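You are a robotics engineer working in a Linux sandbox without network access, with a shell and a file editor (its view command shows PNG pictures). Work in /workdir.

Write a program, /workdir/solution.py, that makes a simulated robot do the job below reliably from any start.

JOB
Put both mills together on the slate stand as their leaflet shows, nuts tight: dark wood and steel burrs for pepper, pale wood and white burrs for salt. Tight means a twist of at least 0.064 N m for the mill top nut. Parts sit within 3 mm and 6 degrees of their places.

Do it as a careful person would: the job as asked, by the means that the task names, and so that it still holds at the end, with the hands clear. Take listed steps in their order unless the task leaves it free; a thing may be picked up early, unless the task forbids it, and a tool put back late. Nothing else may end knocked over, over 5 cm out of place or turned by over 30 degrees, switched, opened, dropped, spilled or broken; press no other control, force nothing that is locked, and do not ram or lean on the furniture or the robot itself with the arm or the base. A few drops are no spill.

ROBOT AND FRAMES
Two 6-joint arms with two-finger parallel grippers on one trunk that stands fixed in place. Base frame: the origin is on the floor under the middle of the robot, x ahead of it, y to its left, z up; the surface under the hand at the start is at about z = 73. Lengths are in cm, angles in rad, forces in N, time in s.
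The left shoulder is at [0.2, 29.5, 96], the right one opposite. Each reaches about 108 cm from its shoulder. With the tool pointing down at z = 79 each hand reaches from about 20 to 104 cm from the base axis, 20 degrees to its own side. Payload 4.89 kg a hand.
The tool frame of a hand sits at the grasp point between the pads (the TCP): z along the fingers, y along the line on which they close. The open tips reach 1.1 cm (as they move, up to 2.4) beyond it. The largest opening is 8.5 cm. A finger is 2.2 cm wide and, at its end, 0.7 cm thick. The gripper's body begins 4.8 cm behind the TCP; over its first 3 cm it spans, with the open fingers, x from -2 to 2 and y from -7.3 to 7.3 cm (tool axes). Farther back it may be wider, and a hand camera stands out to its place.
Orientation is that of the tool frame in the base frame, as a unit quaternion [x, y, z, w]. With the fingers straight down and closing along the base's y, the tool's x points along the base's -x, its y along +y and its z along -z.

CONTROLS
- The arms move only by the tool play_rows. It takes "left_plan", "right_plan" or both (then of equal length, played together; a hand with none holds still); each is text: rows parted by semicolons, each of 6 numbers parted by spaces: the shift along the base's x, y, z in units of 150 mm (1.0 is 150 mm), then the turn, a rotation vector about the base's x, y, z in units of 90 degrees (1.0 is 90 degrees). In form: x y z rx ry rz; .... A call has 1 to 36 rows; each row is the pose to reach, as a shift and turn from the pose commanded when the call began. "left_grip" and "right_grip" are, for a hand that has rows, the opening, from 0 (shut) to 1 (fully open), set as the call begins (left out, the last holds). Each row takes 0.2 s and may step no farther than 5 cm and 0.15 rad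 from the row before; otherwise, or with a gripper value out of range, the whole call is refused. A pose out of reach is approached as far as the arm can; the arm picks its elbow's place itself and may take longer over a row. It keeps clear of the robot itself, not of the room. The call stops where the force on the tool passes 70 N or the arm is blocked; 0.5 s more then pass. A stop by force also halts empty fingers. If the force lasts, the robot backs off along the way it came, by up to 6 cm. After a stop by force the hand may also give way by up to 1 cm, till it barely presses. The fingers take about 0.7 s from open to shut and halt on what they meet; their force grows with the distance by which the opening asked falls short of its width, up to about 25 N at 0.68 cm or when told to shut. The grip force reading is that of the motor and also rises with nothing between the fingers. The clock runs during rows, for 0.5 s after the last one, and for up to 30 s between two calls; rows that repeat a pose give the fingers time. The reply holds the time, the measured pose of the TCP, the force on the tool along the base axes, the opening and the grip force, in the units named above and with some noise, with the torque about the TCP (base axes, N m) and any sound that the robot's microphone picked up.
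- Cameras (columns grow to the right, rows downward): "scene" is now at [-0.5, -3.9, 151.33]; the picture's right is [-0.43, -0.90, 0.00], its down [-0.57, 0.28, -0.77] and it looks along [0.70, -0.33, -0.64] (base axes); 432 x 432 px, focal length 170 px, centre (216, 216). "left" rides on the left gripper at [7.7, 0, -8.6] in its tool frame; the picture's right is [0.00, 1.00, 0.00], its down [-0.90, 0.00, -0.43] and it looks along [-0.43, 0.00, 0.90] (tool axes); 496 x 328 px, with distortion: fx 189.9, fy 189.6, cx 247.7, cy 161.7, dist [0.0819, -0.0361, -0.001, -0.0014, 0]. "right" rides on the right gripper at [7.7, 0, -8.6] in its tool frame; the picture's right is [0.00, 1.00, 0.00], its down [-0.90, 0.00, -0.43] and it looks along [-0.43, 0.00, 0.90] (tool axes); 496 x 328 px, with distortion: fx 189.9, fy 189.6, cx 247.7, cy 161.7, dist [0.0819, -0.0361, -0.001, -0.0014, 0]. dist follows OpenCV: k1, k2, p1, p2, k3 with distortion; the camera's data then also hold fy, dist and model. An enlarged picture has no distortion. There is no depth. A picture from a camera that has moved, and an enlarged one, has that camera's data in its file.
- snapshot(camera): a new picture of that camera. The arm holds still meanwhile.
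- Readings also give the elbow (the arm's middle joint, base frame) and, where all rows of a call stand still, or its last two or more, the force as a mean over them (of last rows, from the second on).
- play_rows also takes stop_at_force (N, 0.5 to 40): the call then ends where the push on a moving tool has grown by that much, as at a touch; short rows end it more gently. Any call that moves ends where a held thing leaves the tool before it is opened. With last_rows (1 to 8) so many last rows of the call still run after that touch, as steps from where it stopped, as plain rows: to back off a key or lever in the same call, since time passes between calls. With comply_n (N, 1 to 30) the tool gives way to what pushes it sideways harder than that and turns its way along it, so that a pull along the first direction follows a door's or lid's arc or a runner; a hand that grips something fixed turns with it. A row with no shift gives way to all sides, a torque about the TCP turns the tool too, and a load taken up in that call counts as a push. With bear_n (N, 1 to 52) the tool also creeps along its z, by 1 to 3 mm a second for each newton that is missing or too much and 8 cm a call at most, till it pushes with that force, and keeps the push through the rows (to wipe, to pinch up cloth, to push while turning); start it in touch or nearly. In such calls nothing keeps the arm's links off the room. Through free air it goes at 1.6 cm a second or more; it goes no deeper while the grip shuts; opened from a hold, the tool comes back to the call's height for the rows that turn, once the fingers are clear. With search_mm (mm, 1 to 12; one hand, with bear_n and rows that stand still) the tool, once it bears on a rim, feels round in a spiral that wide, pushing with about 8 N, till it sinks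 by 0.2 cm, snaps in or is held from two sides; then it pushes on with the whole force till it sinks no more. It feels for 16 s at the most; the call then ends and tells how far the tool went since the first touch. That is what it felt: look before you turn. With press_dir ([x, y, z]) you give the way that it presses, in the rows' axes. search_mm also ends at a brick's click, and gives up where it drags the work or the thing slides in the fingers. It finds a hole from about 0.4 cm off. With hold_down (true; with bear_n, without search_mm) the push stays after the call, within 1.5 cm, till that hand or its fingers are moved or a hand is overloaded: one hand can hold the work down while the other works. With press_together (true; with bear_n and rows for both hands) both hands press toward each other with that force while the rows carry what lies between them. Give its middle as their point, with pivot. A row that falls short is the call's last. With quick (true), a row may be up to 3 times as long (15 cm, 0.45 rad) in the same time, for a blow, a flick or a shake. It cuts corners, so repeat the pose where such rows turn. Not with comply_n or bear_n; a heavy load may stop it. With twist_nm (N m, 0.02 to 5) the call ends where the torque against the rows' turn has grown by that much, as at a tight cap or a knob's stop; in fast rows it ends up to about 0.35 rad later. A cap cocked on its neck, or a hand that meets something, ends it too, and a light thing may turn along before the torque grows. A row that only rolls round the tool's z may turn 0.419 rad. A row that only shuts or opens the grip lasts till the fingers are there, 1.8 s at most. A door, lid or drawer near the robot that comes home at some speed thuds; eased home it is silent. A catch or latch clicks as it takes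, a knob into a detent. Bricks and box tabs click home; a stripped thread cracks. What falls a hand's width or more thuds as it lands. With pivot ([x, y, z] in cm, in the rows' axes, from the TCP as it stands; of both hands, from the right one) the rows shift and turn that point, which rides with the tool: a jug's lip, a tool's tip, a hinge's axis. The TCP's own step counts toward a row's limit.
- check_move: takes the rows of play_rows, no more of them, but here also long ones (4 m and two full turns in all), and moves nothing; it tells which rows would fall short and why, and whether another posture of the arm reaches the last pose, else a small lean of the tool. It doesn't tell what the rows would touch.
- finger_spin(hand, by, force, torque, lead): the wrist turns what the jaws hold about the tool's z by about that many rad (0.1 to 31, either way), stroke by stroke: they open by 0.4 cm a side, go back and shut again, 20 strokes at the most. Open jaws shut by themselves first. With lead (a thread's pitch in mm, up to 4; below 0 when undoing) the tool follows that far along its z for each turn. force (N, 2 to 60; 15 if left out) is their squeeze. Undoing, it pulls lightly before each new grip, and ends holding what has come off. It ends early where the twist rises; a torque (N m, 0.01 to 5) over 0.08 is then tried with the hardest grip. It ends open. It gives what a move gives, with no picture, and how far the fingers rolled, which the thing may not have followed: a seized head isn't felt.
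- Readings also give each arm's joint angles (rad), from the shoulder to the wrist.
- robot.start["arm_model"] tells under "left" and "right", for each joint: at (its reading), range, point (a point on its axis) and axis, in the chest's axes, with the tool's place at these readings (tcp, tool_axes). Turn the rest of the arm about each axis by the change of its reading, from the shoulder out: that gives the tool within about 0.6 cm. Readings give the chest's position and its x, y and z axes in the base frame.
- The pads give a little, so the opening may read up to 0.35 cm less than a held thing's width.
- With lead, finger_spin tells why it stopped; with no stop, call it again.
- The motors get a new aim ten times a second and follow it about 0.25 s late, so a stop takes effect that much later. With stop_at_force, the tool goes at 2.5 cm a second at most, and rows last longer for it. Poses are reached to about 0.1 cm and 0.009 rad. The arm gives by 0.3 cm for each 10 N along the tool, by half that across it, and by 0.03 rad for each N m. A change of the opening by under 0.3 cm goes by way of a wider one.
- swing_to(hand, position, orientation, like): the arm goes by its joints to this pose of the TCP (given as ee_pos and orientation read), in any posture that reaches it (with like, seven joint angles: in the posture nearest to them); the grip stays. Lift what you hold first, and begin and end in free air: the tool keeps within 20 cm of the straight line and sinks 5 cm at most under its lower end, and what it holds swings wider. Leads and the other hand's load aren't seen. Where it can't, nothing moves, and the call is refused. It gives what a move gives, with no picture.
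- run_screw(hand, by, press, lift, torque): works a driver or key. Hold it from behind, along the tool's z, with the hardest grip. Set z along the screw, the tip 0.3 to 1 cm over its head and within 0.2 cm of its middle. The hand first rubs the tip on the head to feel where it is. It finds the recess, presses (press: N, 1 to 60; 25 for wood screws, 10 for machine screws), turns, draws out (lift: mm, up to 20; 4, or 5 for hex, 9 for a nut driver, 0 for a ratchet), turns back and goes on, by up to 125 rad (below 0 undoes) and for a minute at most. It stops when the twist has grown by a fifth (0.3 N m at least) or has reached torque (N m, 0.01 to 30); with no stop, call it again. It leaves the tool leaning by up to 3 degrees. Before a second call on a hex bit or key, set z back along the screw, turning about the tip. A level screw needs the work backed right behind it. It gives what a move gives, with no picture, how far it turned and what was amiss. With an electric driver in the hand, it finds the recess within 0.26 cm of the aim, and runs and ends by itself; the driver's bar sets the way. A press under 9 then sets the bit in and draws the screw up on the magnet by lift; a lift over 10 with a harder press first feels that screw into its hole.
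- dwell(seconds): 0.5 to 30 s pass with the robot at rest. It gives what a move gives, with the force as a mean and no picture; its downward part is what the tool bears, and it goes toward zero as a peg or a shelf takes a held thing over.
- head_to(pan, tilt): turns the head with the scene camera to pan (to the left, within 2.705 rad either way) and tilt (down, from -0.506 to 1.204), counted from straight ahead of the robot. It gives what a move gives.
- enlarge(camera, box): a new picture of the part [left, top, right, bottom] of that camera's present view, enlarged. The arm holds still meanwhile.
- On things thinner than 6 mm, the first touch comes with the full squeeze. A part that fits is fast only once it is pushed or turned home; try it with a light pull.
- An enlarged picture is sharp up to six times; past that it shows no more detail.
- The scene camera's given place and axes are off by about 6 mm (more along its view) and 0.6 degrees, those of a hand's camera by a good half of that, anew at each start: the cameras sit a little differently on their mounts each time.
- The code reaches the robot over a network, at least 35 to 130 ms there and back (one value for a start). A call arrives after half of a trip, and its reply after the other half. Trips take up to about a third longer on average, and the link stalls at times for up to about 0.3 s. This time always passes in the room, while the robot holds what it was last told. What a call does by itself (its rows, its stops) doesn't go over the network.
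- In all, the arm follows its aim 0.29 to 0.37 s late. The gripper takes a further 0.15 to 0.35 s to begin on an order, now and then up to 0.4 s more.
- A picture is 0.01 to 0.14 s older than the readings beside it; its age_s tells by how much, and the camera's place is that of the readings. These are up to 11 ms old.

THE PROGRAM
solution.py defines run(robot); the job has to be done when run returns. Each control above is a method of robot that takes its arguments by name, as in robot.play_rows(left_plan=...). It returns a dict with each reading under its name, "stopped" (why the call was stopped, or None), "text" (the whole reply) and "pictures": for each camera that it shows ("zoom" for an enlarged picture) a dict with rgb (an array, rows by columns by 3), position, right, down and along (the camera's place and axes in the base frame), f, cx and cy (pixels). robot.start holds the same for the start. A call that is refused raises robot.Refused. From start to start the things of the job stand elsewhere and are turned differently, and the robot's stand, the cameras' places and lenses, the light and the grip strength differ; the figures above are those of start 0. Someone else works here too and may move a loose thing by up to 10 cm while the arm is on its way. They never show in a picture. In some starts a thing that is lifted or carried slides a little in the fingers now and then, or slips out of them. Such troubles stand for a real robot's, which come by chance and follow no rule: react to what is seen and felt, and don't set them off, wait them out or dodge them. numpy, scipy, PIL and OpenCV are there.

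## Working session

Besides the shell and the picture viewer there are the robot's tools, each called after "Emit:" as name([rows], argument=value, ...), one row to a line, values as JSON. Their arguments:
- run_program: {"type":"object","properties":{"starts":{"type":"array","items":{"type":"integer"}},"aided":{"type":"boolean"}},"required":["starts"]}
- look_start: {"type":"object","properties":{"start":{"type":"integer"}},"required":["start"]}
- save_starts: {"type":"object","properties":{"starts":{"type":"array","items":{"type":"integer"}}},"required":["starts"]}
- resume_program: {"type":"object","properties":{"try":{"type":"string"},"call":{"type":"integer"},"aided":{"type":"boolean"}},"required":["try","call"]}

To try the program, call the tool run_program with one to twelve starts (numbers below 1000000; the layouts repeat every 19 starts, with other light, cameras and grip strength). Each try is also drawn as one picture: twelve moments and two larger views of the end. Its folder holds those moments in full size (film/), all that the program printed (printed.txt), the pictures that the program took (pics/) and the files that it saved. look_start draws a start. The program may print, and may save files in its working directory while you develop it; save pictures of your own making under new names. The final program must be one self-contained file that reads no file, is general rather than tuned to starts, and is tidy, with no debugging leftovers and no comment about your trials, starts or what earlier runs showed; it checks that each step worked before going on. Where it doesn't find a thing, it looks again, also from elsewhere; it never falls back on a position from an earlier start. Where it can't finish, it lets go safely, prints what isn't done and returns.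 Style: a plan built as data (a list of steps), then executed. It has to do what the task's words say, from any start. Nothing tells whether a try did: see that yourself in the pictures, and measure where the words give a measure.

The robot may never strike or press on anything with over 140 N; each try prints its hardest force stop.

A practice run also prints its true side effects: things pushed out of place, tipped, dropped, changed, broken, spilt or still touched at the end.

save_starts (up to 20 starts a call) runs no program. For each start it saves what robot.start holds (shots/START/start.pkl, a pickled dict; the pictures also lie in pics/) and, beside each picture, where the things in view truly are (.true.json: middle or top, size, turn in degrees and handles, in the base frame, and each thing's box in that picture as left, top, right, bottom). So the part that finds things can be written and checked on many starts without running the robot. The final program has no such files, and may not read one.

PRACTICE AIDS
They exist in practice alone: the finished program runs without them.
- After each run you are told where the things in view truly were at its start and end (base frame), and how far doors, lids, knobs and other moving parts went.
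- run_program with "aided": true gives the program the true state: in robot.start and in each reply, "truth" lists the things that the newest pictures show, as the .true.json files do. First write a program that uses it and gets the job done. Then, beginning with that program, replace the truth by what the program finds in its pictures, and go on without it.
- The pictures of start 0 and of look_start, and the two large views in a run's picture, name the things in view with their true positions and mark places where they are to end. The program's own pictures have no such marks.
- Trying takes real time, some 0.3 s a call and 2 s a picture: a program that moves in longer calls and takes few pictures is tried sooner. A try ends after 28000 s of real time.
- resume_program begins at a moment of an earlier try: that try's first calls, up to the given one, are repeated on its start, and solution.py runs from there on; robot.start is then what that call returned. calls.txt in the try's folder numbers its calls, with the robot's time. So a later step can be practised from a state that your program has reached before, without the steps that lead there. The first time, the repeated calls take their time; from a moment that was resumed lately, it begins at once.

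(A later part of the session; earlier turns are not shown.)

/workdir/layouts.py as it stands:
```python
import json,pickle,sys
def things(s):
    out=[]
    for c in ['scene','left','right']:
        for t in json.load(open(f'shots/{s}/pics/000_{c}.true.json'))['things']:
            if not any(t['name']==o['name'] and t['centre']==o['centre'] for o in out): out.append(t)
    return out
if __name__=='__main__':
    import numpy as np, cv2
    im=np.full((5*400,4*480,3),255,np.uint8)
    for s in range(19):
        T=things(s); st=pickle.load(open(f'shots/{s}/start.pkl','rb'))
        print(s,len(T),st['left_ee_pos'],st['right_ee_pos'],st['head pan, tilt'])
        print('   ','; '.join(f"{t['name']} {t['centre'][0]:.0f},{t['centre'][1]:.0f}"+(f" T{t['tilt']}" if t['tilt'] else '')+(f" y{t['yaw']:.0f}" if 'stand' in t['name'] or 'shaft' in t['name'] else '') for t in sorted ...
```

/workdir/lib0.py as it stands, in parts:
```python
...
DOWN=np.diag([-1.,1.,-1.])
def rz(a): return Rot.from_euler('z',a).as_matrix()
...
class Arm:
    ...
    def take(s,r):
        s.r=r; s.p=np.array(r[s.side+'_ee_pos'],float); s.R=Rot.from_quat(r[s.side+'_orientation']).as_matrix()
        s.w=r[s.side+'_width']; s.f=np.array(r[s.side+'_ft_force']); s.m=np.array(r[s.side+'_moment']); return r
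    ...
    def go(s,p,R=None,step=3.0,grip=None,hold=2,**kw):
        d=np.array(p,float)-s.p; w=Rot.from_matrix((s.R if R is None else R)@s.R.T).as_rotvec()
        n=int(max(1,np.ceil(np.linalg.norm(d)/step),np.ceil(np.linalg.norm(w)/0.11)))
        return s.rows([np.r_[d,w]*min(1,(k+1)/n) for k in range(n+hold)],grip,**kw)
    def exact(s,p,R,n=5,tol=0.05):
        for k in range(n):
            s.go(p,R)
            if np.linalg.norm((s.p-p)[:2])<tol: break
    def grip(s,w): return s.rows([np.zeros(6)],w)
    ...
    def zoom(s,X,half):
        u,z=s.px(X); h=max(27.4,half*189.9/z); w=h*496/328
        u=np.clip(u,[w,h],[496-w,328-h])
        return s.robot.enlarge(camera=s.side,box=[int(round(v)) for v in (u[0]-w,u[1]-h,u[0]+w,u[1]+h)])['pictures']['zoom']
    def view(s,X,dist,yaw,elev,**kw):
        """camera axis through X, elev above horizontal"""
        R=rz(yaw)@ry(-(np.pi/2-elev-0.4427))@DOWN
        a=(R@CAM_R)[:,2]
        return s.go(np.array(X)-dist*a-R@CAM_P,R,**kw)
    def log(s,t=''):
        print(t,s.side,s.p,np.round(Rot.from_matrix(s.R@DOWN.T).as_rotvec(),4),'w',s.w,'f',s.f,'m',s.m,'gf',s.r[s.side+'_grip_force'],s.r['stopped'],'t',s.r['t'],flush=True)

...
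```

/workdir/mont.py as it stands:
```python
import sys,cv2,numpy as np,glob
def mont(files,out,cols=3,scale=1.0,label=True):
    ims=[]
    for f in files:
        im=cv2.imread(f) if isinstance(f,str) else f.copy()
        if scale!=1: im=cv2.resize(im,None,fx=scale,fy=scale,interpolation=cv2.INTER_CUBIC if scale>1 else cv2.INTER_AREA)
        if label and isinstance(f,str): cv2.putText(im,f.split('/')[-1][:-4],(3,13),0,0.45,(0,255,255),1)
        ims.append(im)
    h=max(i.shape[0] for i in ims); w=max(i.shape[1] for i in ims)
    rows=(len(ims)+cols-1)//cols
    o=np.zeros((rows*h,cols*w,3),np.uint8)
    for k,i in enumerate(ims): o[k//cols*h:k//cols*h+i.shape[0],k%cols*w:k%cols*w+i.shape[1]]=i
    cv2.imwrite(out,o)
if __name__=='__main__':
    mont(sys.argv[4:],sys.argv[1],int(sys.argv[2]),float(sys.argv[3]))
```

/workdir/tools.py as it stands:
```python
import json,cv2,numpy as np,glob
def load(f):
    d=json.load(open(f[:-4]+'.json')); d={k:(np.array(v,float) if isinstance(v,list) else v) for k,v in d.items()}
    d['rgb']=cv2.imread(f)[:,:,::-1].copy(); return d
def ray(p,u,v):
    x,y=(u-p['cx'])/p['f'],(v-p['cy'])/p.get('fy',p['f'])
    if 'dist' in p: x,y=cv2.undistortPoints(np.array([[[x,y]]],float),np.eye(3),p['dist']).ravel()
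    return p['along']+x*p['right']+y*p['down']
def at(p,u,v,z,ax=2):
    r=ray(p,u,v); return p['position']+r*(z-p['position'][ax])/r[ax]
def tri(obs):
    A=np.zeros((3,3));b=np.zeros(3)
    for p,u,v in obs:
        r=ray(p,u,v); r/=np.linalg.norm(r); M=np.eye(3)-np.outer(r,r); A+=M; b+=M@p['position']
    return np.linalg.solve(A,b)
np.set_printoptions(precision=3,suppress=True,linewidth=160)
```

```bash
cd /workdir; grep -v -E "^(left_|right_(elbow|joint)|chest|head pan|right joints)" runs/008*/printed.txt | cut -c1-220; python3 - <<'E'
import glob,json
from mont import mont
import cv2
f=sorted(glob.glob('runs/008*/pics/*zoom.png'))
f=[x for x in f if json.load(open(x[:-4]+'.json'))['position'][1]>12]
mont(f,'/tmp/a.png',5,0.8)
E
```

```text
FOOT
at right [ 59.91 -21.93  75.59] [0. 0. 0.] w 6.59 f [0.5 0.4 0.1] m [ 0.01 -0.01  0.  ] gf 0.1 None t 19.3
gripped right [ 59.91 -21.93  75.6 ] [0. 0. 0.] w 5.01 f [-0.8  0.  -0.2] m [-0.01  0.04 -0.01] gf 32.7 None t 21.6
lifted right [ 59.83 -21.96 101.91] [0. 0. 0.] w 5.01 f [ 0.1  0.2 -0.1] m [-0.01 -0.02 -0.03] gf 32.7 None t 26.1
over right [ 71.28 -20.94  79.13] [ 0.004 -0.002 -0.104] w 5.01 f [ 0.9  0.1 -0.3] m [-0.03  0.02  0.01] gf 33.1 None t 36.5
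 low right [ 71.36 -20.95  78.  ] [ 0.004 -0.002 -0.104] w 5.01 f [ 0.2 -0.2 -0.5] m [ 0.01  0.01 -0.03] gf 33.0 stopped in row 10 (right hand): the force on the tool changed by as much as was asked; the commanded pose n
t: 39.2
released right [ 71.36 -20.97  78.01] [ 0.002  0.002 -0.104] w 6.19 f [-0.1 -1.2  0.6] m [-0.01  0.   -0.01] gf 0.1 None t 40.8
[('foot ring', [71.3, -21.0, 76.2], 0, 178.0)]
SHAFT
at right [ 81.87 -22.34  85.98] [-0.004 -0.004 -0.004] w 2.2 f [ 0.4 -0.6  0.8] m [-0.02 -0.03  0.  ] gf 0.0 None t 60.2
gripped right [ 81.87 -22.33  85.98] [-0.002 -0.004 -0.004] w 0.61 f [-0.7  0.2  0.8] m [ 0.06 -0.05  0.01] gf 40.4 None t 61.5
lifted right [ 81.98 -22.26 102.15] [-0.004 -0.004 -0.004] w 0.61 f [ 0.2 -0.1  0.1] m [ 0.    0.02 -0.02] gf 40.3 None t 65.5
over right [ 71.25 -20.94  89.83] [ 0.004 -0.002 -0.104] w 0.61 f [ 0.4 -0.2 -0.1] m [0.01 0.   0.  ] gf 40.2 None t 78.5
 low right [ 71.27 -20.89  87.93] [-0.004  0.    -0.104] w 0.61 f [ 0.8 -0.1  0.4] m [-0.01 -0.1  -0.01] gf 40.0 stopped in row 16 (right hand): the force on the tool changed by as much as was asked; the commanded pose n
t: 82.4
released right [ 71.27 -20.89  87.93] [-0.002  0.01  -0.102] w 1.8 f [-0.4 -0.4 -0.6] m [ 0.02 -0.01  0.02] gf 0.1 None t 83.9
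[('foot ring', [71.2, -20.9, 76.2], 0, 178.0), ('steel burr shaft', [71.2, -20.9, 82.2], 0, -96.0)]
RING
at right [66.77 -5.93 75.44] [0.    0.004 0.   ] w 5.19 f [ 0.9 -0.3  0. ] m [-0.04 -0.03  0.  ] gf 0.0 None t 106.5
gripped right [66.77 -5.93 75.44] [0.    0.004 0.   ] w 3.54 f [ 0.2 -0.6  0. ] m [ 0.    0.02 -0.01] gf 24.9 None t 108.7
lifted right [ 66.78  -5.99 101.83] [0.    0.004 0.   ] w 3.54 f [-0.2 -0.6 -0.7] m [-0.04  0.   -0.01] gf 24.9 None t 113.3
over right [ 71.29 -20.88  91.88] [ 0.004  0.002 -0.102] w 3.54 f [-0.1  1.2 -0.1] m [ 0.01 -0.04  0.02] gf 25.4 None t 126.6
 low right [ 71.24 -20.9   84.85] [ 0.004  0.002 -0.102] w 3.54 f [ 0.2 -0.4 -1. ] m [-0.01  0.    0.01] gf 25.0 None t 131.3
released right [ 71.23 -20.89  84.85] [-0.006  0.004 -0.102] w 4.81 f [-0.2  0.  -0.7] m [ 0.   -0.06  0.01] gf 0.0 None t 132.9
[('foot ring', [71.2, -20.9, 76.2], 0, 178.0), ('steel burr shaft', [71.2, -20.9, 82.2], 0, -96.0), ('steel burr ring', [71.2, -20.9, 77.1], 0, 48.0)]
SPRING
at right [77.46  4.42 76.22] [-0.002  0.002  0.   ] w 2.8 f [-0.7  1.   0.2] m [0.02 0.   0.07] gf 0.1 None t 150.9
gripped right [77.46  4.42 76.22] [-0.002  0.002  0.   ] w 1.11 f [-0.2 -0.4  0. ] m [ 0.   -0.03 -0.01] gf 19.8 None t 152.5
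lifted right [ 77.64   4.39 102.02] [-0.002  0.002  0.   ] w 1.11 f [ 0.7 -0.2  0.1] m [0.03 0.01 0.01] gf 20.5 None t 157.2
over right [ 71.25 -20.93  92.54] [ 0.002  0.    -0.108] w 1.11 f [-0.3 -0.7  0.3] m [ 0.02  0.01 -0.03] gf 20.3 None t 166.6
 low right [ 71.23 -20.8   85.56] [ 0.002  0.    -0.108] w 1.11 f [-0.5  0.6 -0.3] m [-0.02 -0.01  0.01] gf 20.9 None t 174.7
 low right [ 71.23 -20.81  85.45] [ 0.002  0.    -0.108] w 1.11 f [ 0.4 -0.2 -0.2] m [ 0.02  0.01 -0.02] gf 20.1 None t 175.9
released right [ 71.23 -20.81  85.45] [ 0.002  0.    -0.1  ] w 2.34 f [ 0.2  0.2 -0.9] m [-0.02 -0.01  0.01] gf 0.2 None t 177.4
[('foot ring', [71.2, -20.9, 76.2], 0, 178.0), ('steel burr shaft', [71.2, -20.9, 82.2], 0, -96.0), ('steel burr ring', [71.2, -20.9, 77.1], 0, 48.0), ('burr spring', [71.2, -21.0, 78.8], 0, 108.0)]
BODY
at right [50.66  0.6  80.8 ] [ 0.004  0.    -0.002] w 6.36 f [-0.1 -0.1  0.8] m [-0.03 -0.05  0.  ] gf 0.1 None t 197.9
gripped right [50.67  0.6  80.82] [ 0.006  0.    -0.002] w 4.77 f [ 0.4 -0.8  2.9] m [ 0.01 -0.03  0.03] gf 24.6 None t 200.3
lifted right [ 50.64   0.52 101.94] [ 0.006  0.    -0.002] w 4.77 f [ 0.4  0.  -0.4] m [-0.01  0.02  0.01] gf 24.4 None t 204.7
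over right [ 71.27 -20.9   97.17] [ 0.002  0.    -0.106] w 4.77 f [-0.5  0.3 -1. ] m [0.   0.04 0.  ] gf 24.8 None t 215.5
 low right [ 71.21 -20.79  87.59] [ 0.002  0.    -0.106] w 4.77 f [ 0.  -0.1 -0.2] m [-0.03  0.02  0.01] gf 24.6 None t 221.3
 low right [ 71.22 -20.88  84.82] [ 0.004  0.    -0.106] w 4.77 f [ 0.7 -0.3  0.3] m [ 0.04 -0.02  0.02] gf 25.1 stopped in row 23 (right hand): the force on the tool changed by as much as was asked; the commanded pose n
t: 226.6
released right [ 71.22 -20.88  84.82] [ 0.004  0.    -0.106] w 6.06 f [0.3 0.2 0.7] m [ 0.02 -0.01 -0.01] gf 0.1 None t 228.2
[('foot ring', [71.2, -20.9, 76.2], 0, 178.0), ('steel burr shaft', [71.2, -20.9, 82.2], 0, -96.0), ('steel burr ring', [71.2, -20.9, 77.1], 0, 48.0), ('burr spring', [71.2, -21.0, 78.8], 0, 108.0), ('pepper mill body', 
BEARING
at right [78.71 -5.36 75.95] [-0.002  0.006  0.004] w 4.85 f [-0.3  0.1  0.2] m [-0.01 -0.01 -0.01] gf 0.1 None t 247.1
gripped right [78.72 -5.36 75.96] [-0.002  0.006  0.004] w 3.24 f [-0.3 -0.4  0. ] m [0.02 0.   0.  ] gf 29.0 None t 248.7
lifted right [78.78 -5.49 99.59] [0.    0.004 0.004] w 2.5 f [ 0.3 -0.7 -0.3] m [ 0.    0.02 -0.02] gf 0.1 stopped in row 9 (right hand): the held thing left the tool; the commanded pose is now the measured one t 252.9
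over right [ 71.27 -20.9   92.18] [ 0.002 -0.002 -0.104] w 2.5 f [0.1 0.2 0. ] m [ 0.03 -0.04  0.  ] gf 0.1 None t 263.0
 low right [ 71.19 -20.71  87.  ] [ 0.002 -0.002 -0.104] w 2.5 f [ 0.7 -0.3  1.5] m [-0.07 -0.02  0.01] gf 0.0 None t 271.1
 low right [ 71.2  -20.71  87.  ] [ 0.002 -0.002 -0.104] w 2.51 f [0.6 1.  0.9] m [-0.04  0.01 -0.01] gf 0.1 stopped in row 4 (right hand): the force on the tool changed by as much as was asked; the commanded pose now li
t: 272.5
released right [ 71.15 -20.8   86.99] [ 0.002 -0.002 -0.104] w 4.41 f [ 0.1 -0.3  0.3] m [-0.02 -0.01 -0.01] gf 0.1 None t 274.4
[('foot ring', [71.2, -20.9, 76.2], 0, 178.0), ('steel burr shaft', [71.2, -20.9, 82.2], 0, -96.0), ('steel burr ring', [71.2, -20.9, 77.1], 0, 48.0), ('burr spring', [71.2, -21.0, 78.8], 0, 108.0), ('pepper mill body', 
HEAD
at right [46.34 -9.64 76.02] [-0.002  0.002  0.002] w 6.48 f [-0.6  0.5 -0.5] m [-0.03 -0.02  0.01] gf 0.1 None t 295.1
gripped right [46.34 -9.64 76.03] [ 0.     0.002 -0.008] w 4.78 f [1.  0.9 0.1] m [ 0.01  0.   -0.03] gf 24.3 None t 296.6
lifted right [ 46.37  -9.68 101.85] [ 0.002 -0.002 -0.006] w 4.71 f [ 0.6 -0.3 -0.5] m [ 0.02  0.01 -0.01] gf 20.9 None t 301.2
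over right [ 71.28 -20.97  92.36] [-0.008   0.002  -0.1101] w 4.71 f [-0.1  0.2 -0.1] m [ 0.01 -0.03 -0.03] gf 21.4 None t 310.8
 low right [ 71.38 -20.92  87.68] [-0.008   0.002  -0.1101] w 4.71 f [ 0.4 -0.3  0.7] m [0.04 0.03 0.  ] gf 21.1 stopped in row 35 (right hand): the force on the tool changed by as much as was asked; the commanded pose n
t: 318.5
released right [ 71.38 -20.92  87.69] [-0.008   0.002  -0.1101] w 6.05 f [-0.6  0.5 -0.5] m [ 0.   -0.02  0.05] gf 0.0 None t 320.0
[('foot ring', [71.2, -20.9, 76.2], 0, 178.0), ('steel burr shaft', [71.3, -20.9, 82.2], 0, -96.0), ('steel burr ring', [71.2, -20.9, 77.1], 0, 48.0), ('burr spring', [71.2, -21.0, 78.8], 0, 108.0), ('pepper mill body', 
NUT
at right [ 48.85 -15.9   75.77] [ 0.002 -0.002 -0.006] w 3.58 f [0.  0.5 0.1] m [ 0.   -0.03  0.01] gf 0.1 None t 342.9
gripped right [ 48.85 -15.9   75.77] [ 0.002 -0.002 -0.006] w 1.96 f [0.5 0.1 0.4] m [0.   0.01 0.02] gf 25.0 None t 344.9
lifted right [ 48.78 -15.91 102.03] [ 0.002 -0.002 -0.006] w 1.96 f [ 0.8 -0.7 -0.8] m [-0.02  0.01  0.01] gf 25.0 None t 349.4
over right [ 71.25 -20.92  92.16] [-0.004  0.002 -0.108] w 1.96 f [ 0.6  0.7 -0.5] m [ 0.   -0.02  0.01] gf 25.0 None t 360.1
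 low right [ 71.2  -20.84  91.4 ] [-0.004  0.    -0.108] w 1.96 f [-0.6  0.4  0.3] m [ 0.   -0.02 -0.04] gf 25.1 stopped in row 13 (right hand): the force on the tool changed by as much as was asked; the commanded pose n
t: 363.5
t: 431.6
right_ee_pos: [71.32, -20.93, 91.24]
right_orientation: [0.956, 0.294, -0.002, -0.002]
right_ft_force: [-0.7, 0.4, 0.9]
right_mean force: [0.06, 0.05, 0.12]
right_moment: [0.01, -0.02, -0.03]
right_width: 3.03
right_grip_force: 0.0
fingers rolled: 18.151
strokes: 7
t: 495.6
right_ee_pos: [71.3, -20.95, 91.09]
right_orientation: [0.956, 0.293, -0.001, -0.005]
right_ft_force: [0.2, 0.4, -0.5]
right_mean force: [-0.17, 0.06, 0.0]
right_moment: [0.0, -0.02, 0.02]
right_width: 2.92
right_grip_force: 0.1
fingers rolled: 15.708
strokes: 6
t: 532.3
right_ee_pos: [71.36, -21.02, 91.1]
right_orientation: [-0.227, 0.974, 0.006, -0.003]
right_ft_force: [-0.4, 0.2, 0.5]
right_mean force: [0.08, 0.12, -0.12]
right_moment: [0.0, -0.01, -0.02]
right_width: 2.98
right_grip_force: 0.0
fingers rolled: 4.067
strokes: 4
stopped: the twist at the wrist rose to the torque asked for
released right [ 71.36 -21.02  91.1 ] [0.0121 0.0061 0.4579] w 3.21 f [ 1.1 -0.9 -0.1] m [ 0.02 -0.03  0.01] gf 0.1 None t 534.1
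[('foot ring', [71.2, -20.9, 76.2], 0, 178.0), ('steel burr shaft', [71.3, -20.9, 82.2], 0, -104.0), ('steel burr ring', [71.3, -20.9, 77.1], 0, 48.0), ('burr spring', [71.2, -21.0, 78.8], 0, 101.0), ('pepper mill body',
```

View /tmp/a.png

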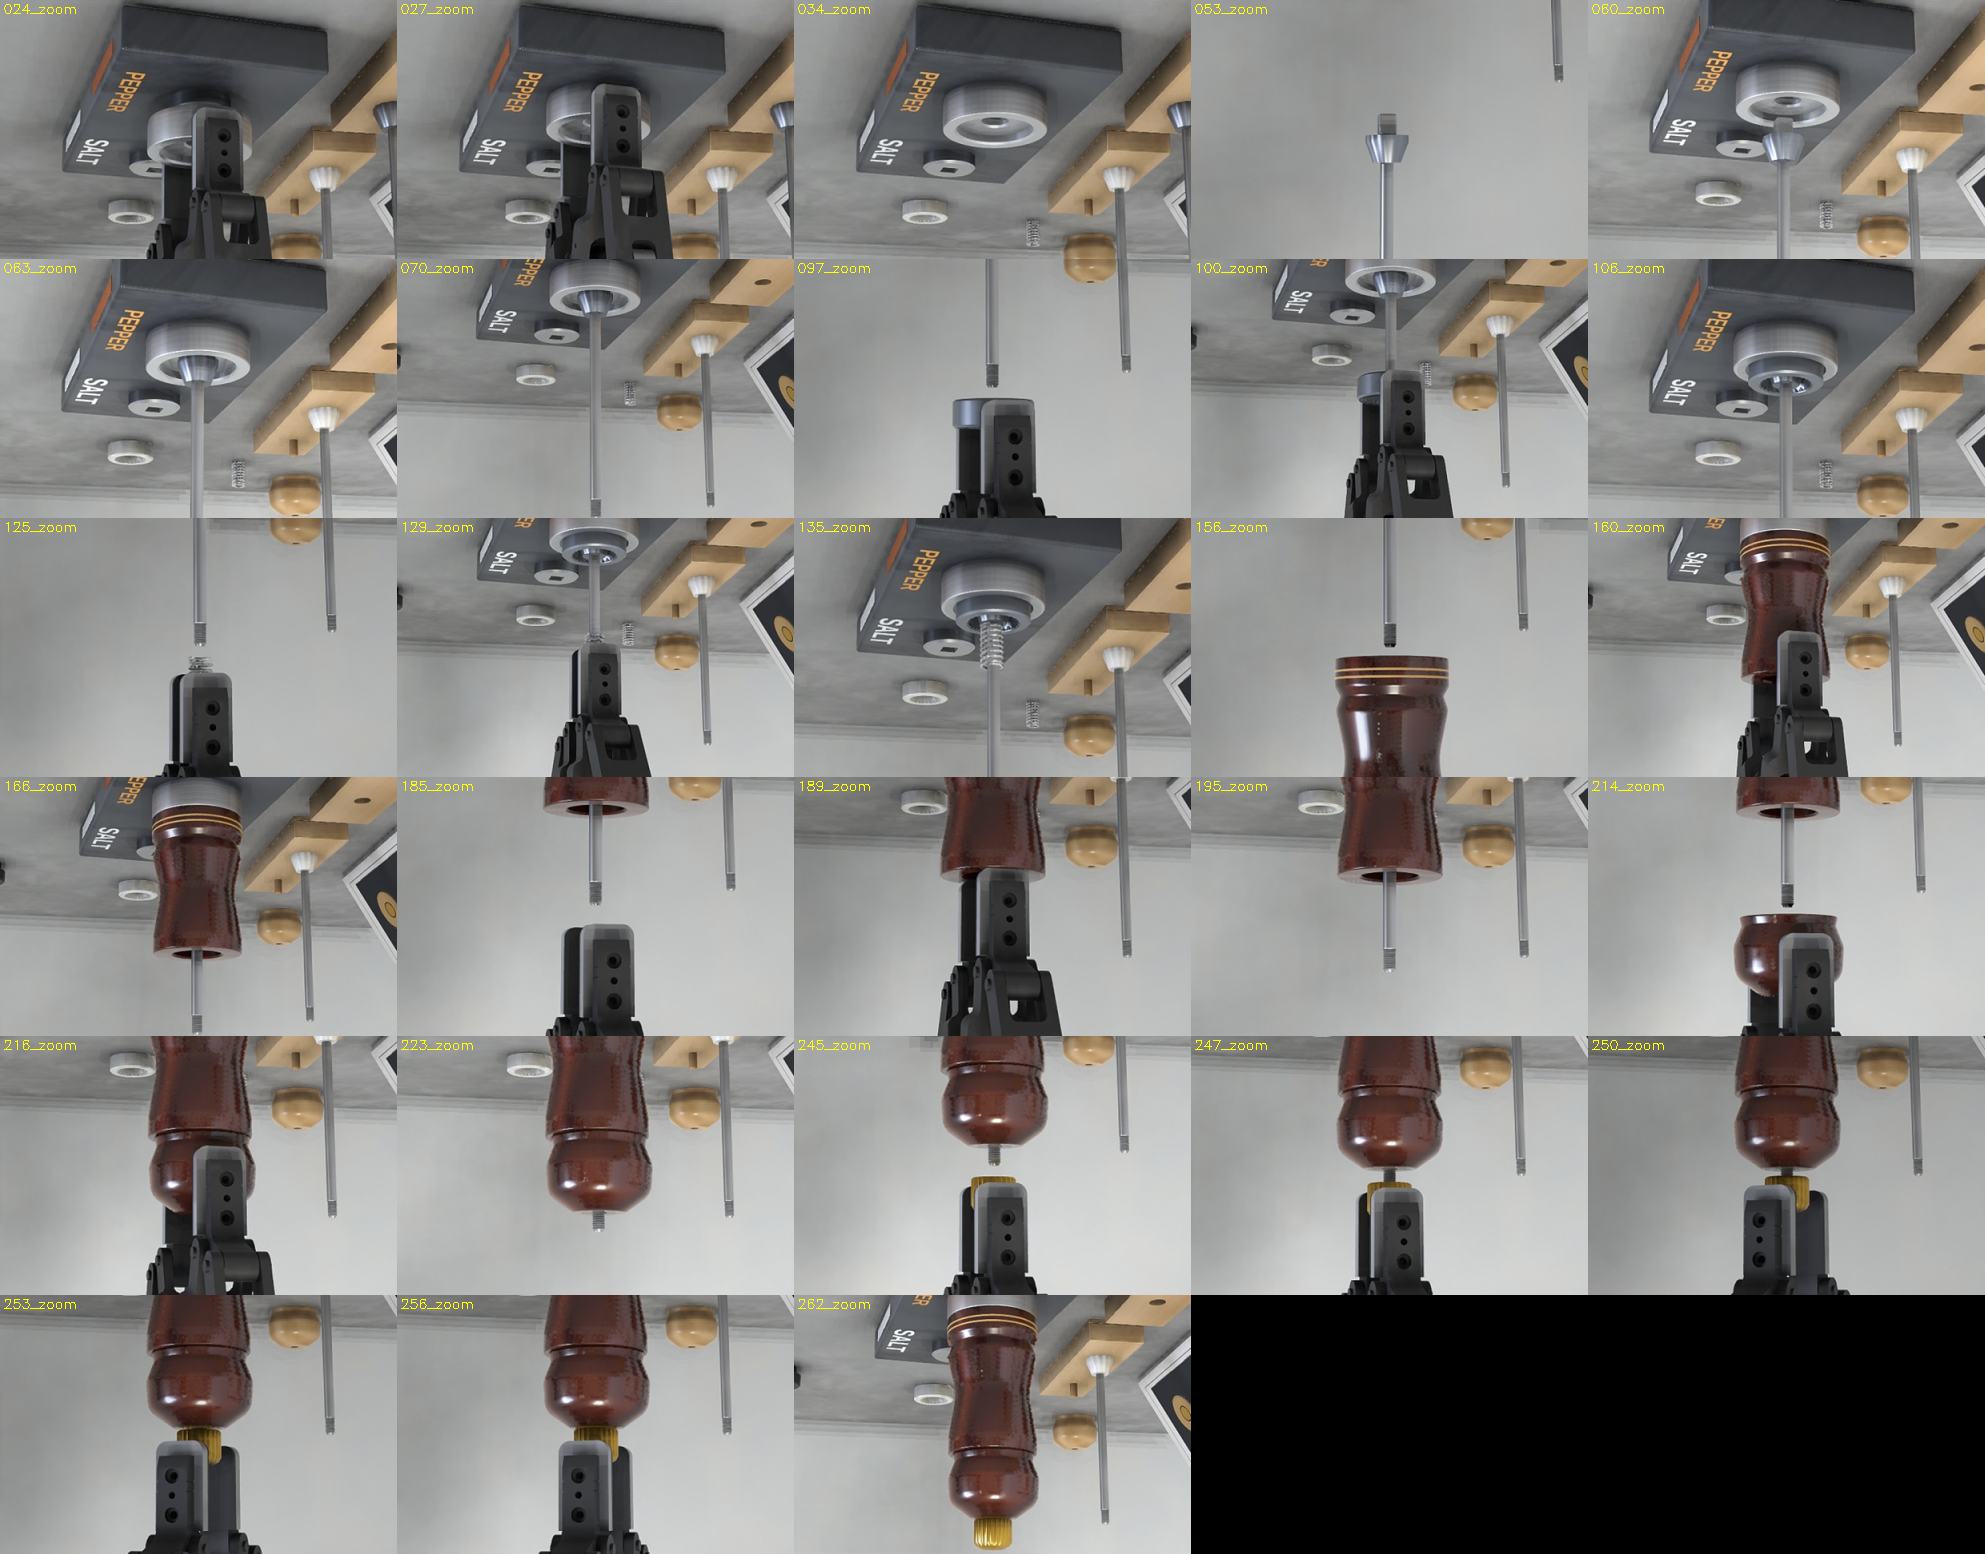

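```bash
cd /workdir
cat > e6.py <<'E'
def run(robot):
    L=Arm(robot,'left'); A=Arm(robot,'right')
    d=np.radians
    L.go([50,30,102]); A.take(L.r)
    A.go([52,-22,100],DOWN)
    L.view([50,-22,106],45,d(-90),d(0),hold=4); L.log()
    A.exact([52,-22,100],DOWN); A.log()
    A.grip(2.0)
    L.zoom([50,-22,108],12); L.zoom([50,-22,102],5); L.zoom([45,-22,120],16)
    A.go([52,-22,100],rz(np.pi/2)@DOWN); A.exact([52,-22,100],rz(np.pi/2)@DOWN); A.log()
    for w in (0.6,2,5,8.5):
        A.grip(w); L.zoom([52,-22,104],7.5)
    A.go([52,-22,100],rz(-np.pi/2)@DOWN); A.exact([52,-22,100],rz(-np.pi/2)@DOWN); A.log()
    L.zoom([52,-22,107],10)
E
cat lib0.py e6.py > solution.py; python3 - <<'E'
import pickle,cv2,numpy as np
from mont import mont
from layouts import things
def proj(p,X):
    c=(X-p['position'])@np.array([p['right'],p['down'],p['along']]).T
    x,y=c[...,0]/c[...,2],c[...,1]/c[...,2]; r=x*x+y*y; k=1+0.0819*r-0.0361*r*r
    k=np.where(r>2.6,100,k)
    return (x*k*p['f']+p['cx']).astype('f4'),(y*k*p['f']+p['cy']).astype('f4')
ims=[]
for s in range(19):
    p=pickle.load(open(f'shots/{s}/start.pkl','rb'))['pictures']['right']
    x,y=np.meshgrid(np.arange(120,15,-0.3),np.arange(-10,-90,-0.3),indexing='ij')
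    im=cv2.remap(p['rgb'][:,:,::-1].copy(),*proj(p,np.dstack([x,y,x*0+73])),cv2.INTER_LINEAR)
    for yy in (-60,-70,-80): cv2.line(im,(int((-10-yy)/.3),0),(int((-10-yy)/.3),400),(0,0,255),1)
    for xx in (30,100): cv2.line(im,(0,int((120-xx)/.3)),(400,int((120-xx)/.3)),(255,0,0),1)
    cv2.putText(im,str(s),(3,15),0,0.6,(0,255,255),2); ims.append(im)
mont(ims,'/tmp/b.png',7,1.0)
E
```

```text
(no output)
```

Emit:
run_program(starts=[2], aided=true)

```text
start 2: the program ran to its end; ended at 39 s after 24 calls; force stops 0; side effects: none; picture: runs/009_start2/film.png
truly, at the start (base frame, cm): slate mill stand middle [70.8, -25.5, 74.6], turned -96.0 degrees; foot ring middle [59.9, -21.9, 73.8], turned -176.0 degrees; steel burr shaft middle [81.7, -22.3, 80.3], turned -90.0 degrees; steel burr ring middle [66.7, -5.9, 73.6], turned 51.0 degrees; burr spring middle [77.5, 4.4, 74.1], turned 151.0 degrees; pepper mill body middle [50.7, 0.6, 76.8], turned 40.0 degrees; top bearing middle [78.7, -5.3, 73.8], turned 32.0 degrees; pepper mill head middle [46.4, -9.7, 74.7], turned 54.0 degrees; foot ring middle [47.3, -23.3, 73.8], turned -11.0 degrees; ceramic burr shaft middle [81.7, -33.7, 80.3], turned -90.0 degrees; ceramic burr ring middle [70.9, -49.6, 73.6], turned -67.0 degrees; burr spring middle [80.5, -53.5, 74.1], turned 158.0 degrees; salt mill body middle [49.4, -49.2, 76.8], turned 121.0 degrees; top bearing middle [57.6, -44.9, 73.8], turned 34.0 degrees; salt mill head middle [87.1, -59.2, 74.7], turned -163.0 degrees; mill top nut middle [48.9, -15.9, 73.8], turned -9.0 degrees
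truly, at the end (base frame, cm): slate mill stand middle [70.8, -25.5, 74.6], turned -96.0 degrees; foot ring middle [59.9, -21.9, 73.8], turned -176.0 degrees; steel burr shaft middle [81.7, -22.3, 80.3], turned -90.0 degrees; steel burr ring middle [66.7, -5.9, 73.6], turned 51.0 degrees; burr spring middle [77.5, 4.4, 74.1], turned 151.0 degrees; pepper mill body middle [50.7, 0.6, 76.8], turned 40.0 degrees; top bearing middle [78.7, -5.3, 73.8], turned 32.0 degrees; pepper mill head middle [46.4, -9.7, 74.7], turned 54.0 degrees; foot ring middle [47.3, -23.3, 73.8], turned -11.0 degrees; ceramic burr shaft middle [81.7, -33.7, 80.3], turned -90.0 degrees; ceramic burr ring middle [70.9, -49.6, 73.6], turned -67.0 degrees; burr spring middle [80.5, -53.5, 74.1], turned 158.0 degrees; salt mill body middle [49.4, -49.2, 76.8], turned 121.0 degrees; top bearing middle [57.6, -44.9, 73.8], turned 34.0 degrees; salt mill head middle [87.1, -59.2, 74.7], turned -163.0 degrees; mill top nut middle [48.9, -15.9, 73.8], turned -9.0 degrees
 left [ 50.02  11.82 109.13] [-0.8707 -0.8823 -1.3885] w 8.5 f [0.4 0.9 0. ] m [-0.01 -0.02  0.02] gf 0.1 None t 11.1
 right [ 51.96 -22.01  99.91] [0. 0. 0.] w 8.5 f [ 0.3 -0.3  0.3] m [-0.02 -0.01 -0.04] gf 0.0 None t 12.5
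 right [ 51.96 -22.   100.04] [-0.0067 -0.0044  1.5637] w 2.03 f [0.  0.5 0.4] m [ 0.01  0.01 -0.01] gf 0.0 None t 23.0
 right [ 52.05 -22.   100.  ] [-0.0022  0.0067 -1.568 ] w 8.53 f [-0.1 -0.3  0.6] m [ 0.01 -0.01  0.03] gf 0.0 None t 39.1
```

```bash
cd /workdir; python3 - <<'E'
from tools import *
from mont import mont
fs=sorted(glob.glob('runs/009*/pics/*zoom.png'))
ims=[]
for k,f in enumerate(fs):
    p=load(f); S=30 if k!=2 else 12
    W,H=(600,600)
    u,v=np.meshgrid((np.arange(W)-W*(0.6 if k<3 else 0.5))/S,(H-np.arange(H))/S-3)
    X=np.dstack([52+u,u*0-22,100+v]); c=(X-p['position'])@np.array([p['right'],p['down'],p['along']]).T
    im=cv2.remap(p['rgb'][:,:,::-1].copy(),(c[...,0]/c[...,2]*p['f']+p['cx']).astype('f4'),(c[...,1]/c[...,2]*p['f']+p['cy']).astype('f4'),cv2.INTER_LINEAR)
    im=(255*(im/255.)**0.55).astype('u1')
    st=2 if k!=2 else 5
    for g in range(-30,50,st):
        a=int(W*(0.6 if k<3 else 0.5)+g*S); cv2.line(im,(a,0),(a,H),(0,0,255) if g==0 else (255,200,0),1)
        a=int(H-(g+3)*S); cv2.line(im,(0,a),(W,a),(0,0,255) if g==0 else (255,200,0),1)
    ims.append(im)
mont([ims[i] for i in (0,2,3,5,6,7)],'/tmp/a.png',3,1.0)
E
```

```text
(no output)
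```

View /tmp/a.png

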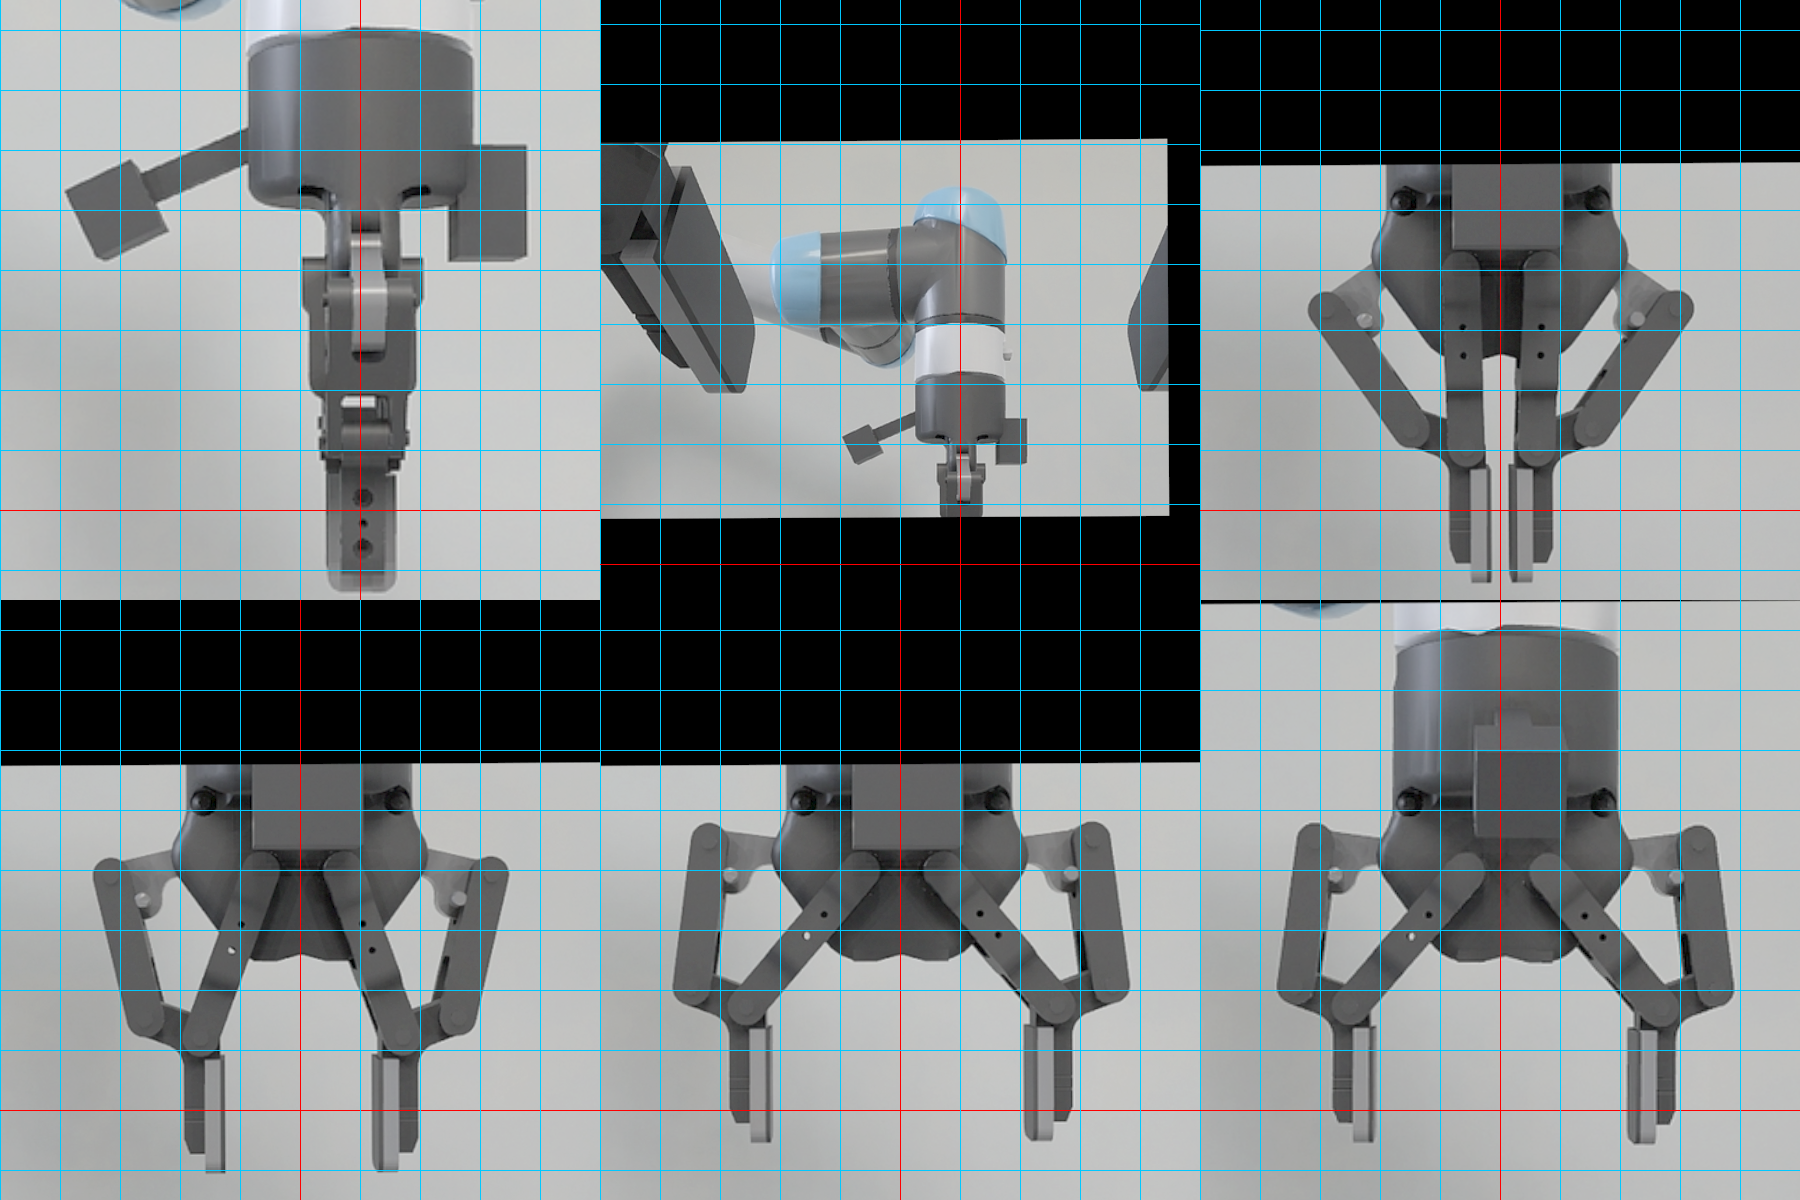

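View /tmp/b.png

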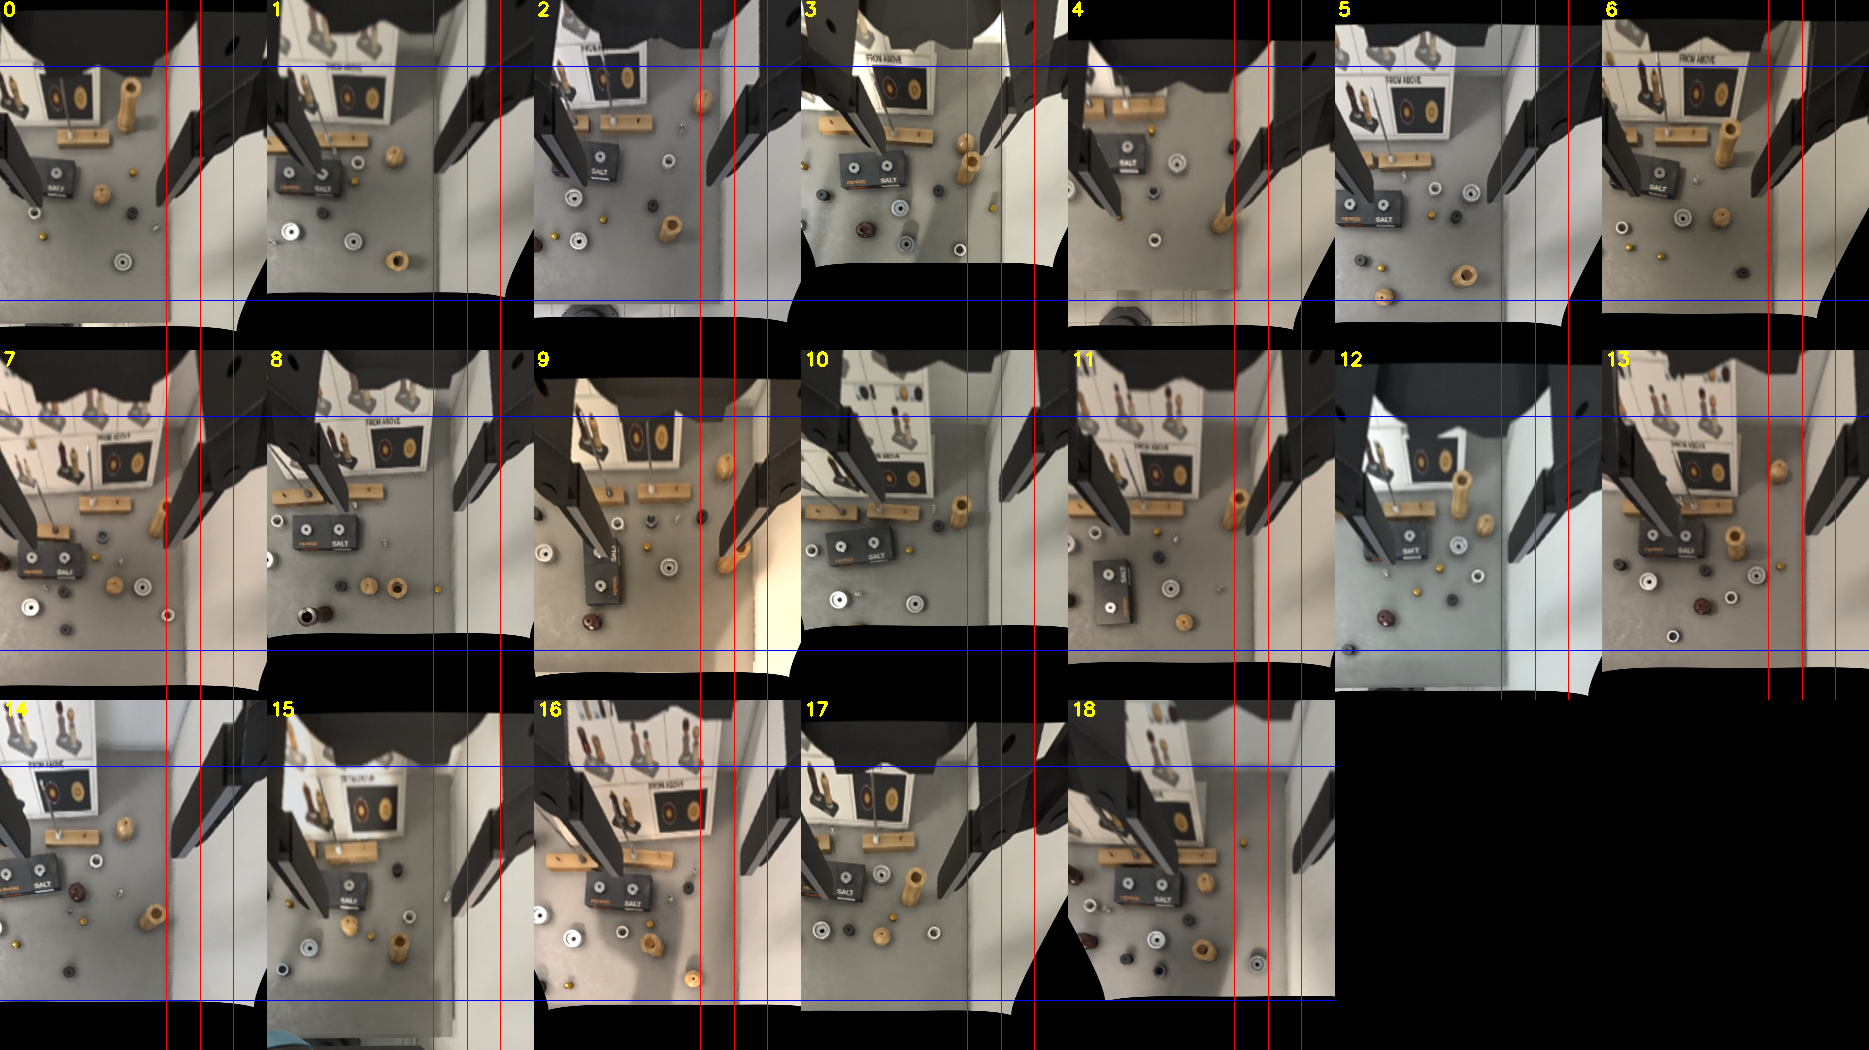

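```bash
cd /workdir
cat > e7.py <<'E'
def run(robot):
    L=Arm(robot,'left'); A=Arm(robot,'right')
    d=np.radians
    L.go([40,52,108],step=4.5); A.take(L.r)
    T={}
    for p in ([50,-30],[74,-30],[74,-4],[50,-4]):
        A.go([p[0],p[1],109.4],DOWN,hold=3)
        for v in (0,98):
            for u in (22,170,318):
                r=robot.enlarge(camera='right',box=[u,v,u+156,v+103])
                for t in r.get('truth',[]): T[t['name'],tuple(t['centre'])]=t
        r=robot.snapshot(camera='right')
        for t in r.get('truth',[]): T[t['name'],tuple(t['centre'])]=t
    pickle.dump(list(T.values()),open('truth.pkl','wb'))
    st=[t for t in T.values() if 'stand' in t['name']][0]
    c=np.array(st['centre'][:2]+[76.2]); a=d(st['yaw']); e=np.array([np.cos(a),np.sin(a),0])
    for yaw,elev,dist in ((0,65,30),(-70,60,28),(-35,40,36),(0,88,27),(70,60,28),(25,42,36)):
        A.view(c,dist,d(yaw),d(elev),hold=3); A.log()
        for k in (-1,1): A.zoom(c+4.6*k*e,3)
E
cat lib0.py e7.py > solution.py
```

```text
(no output)
```

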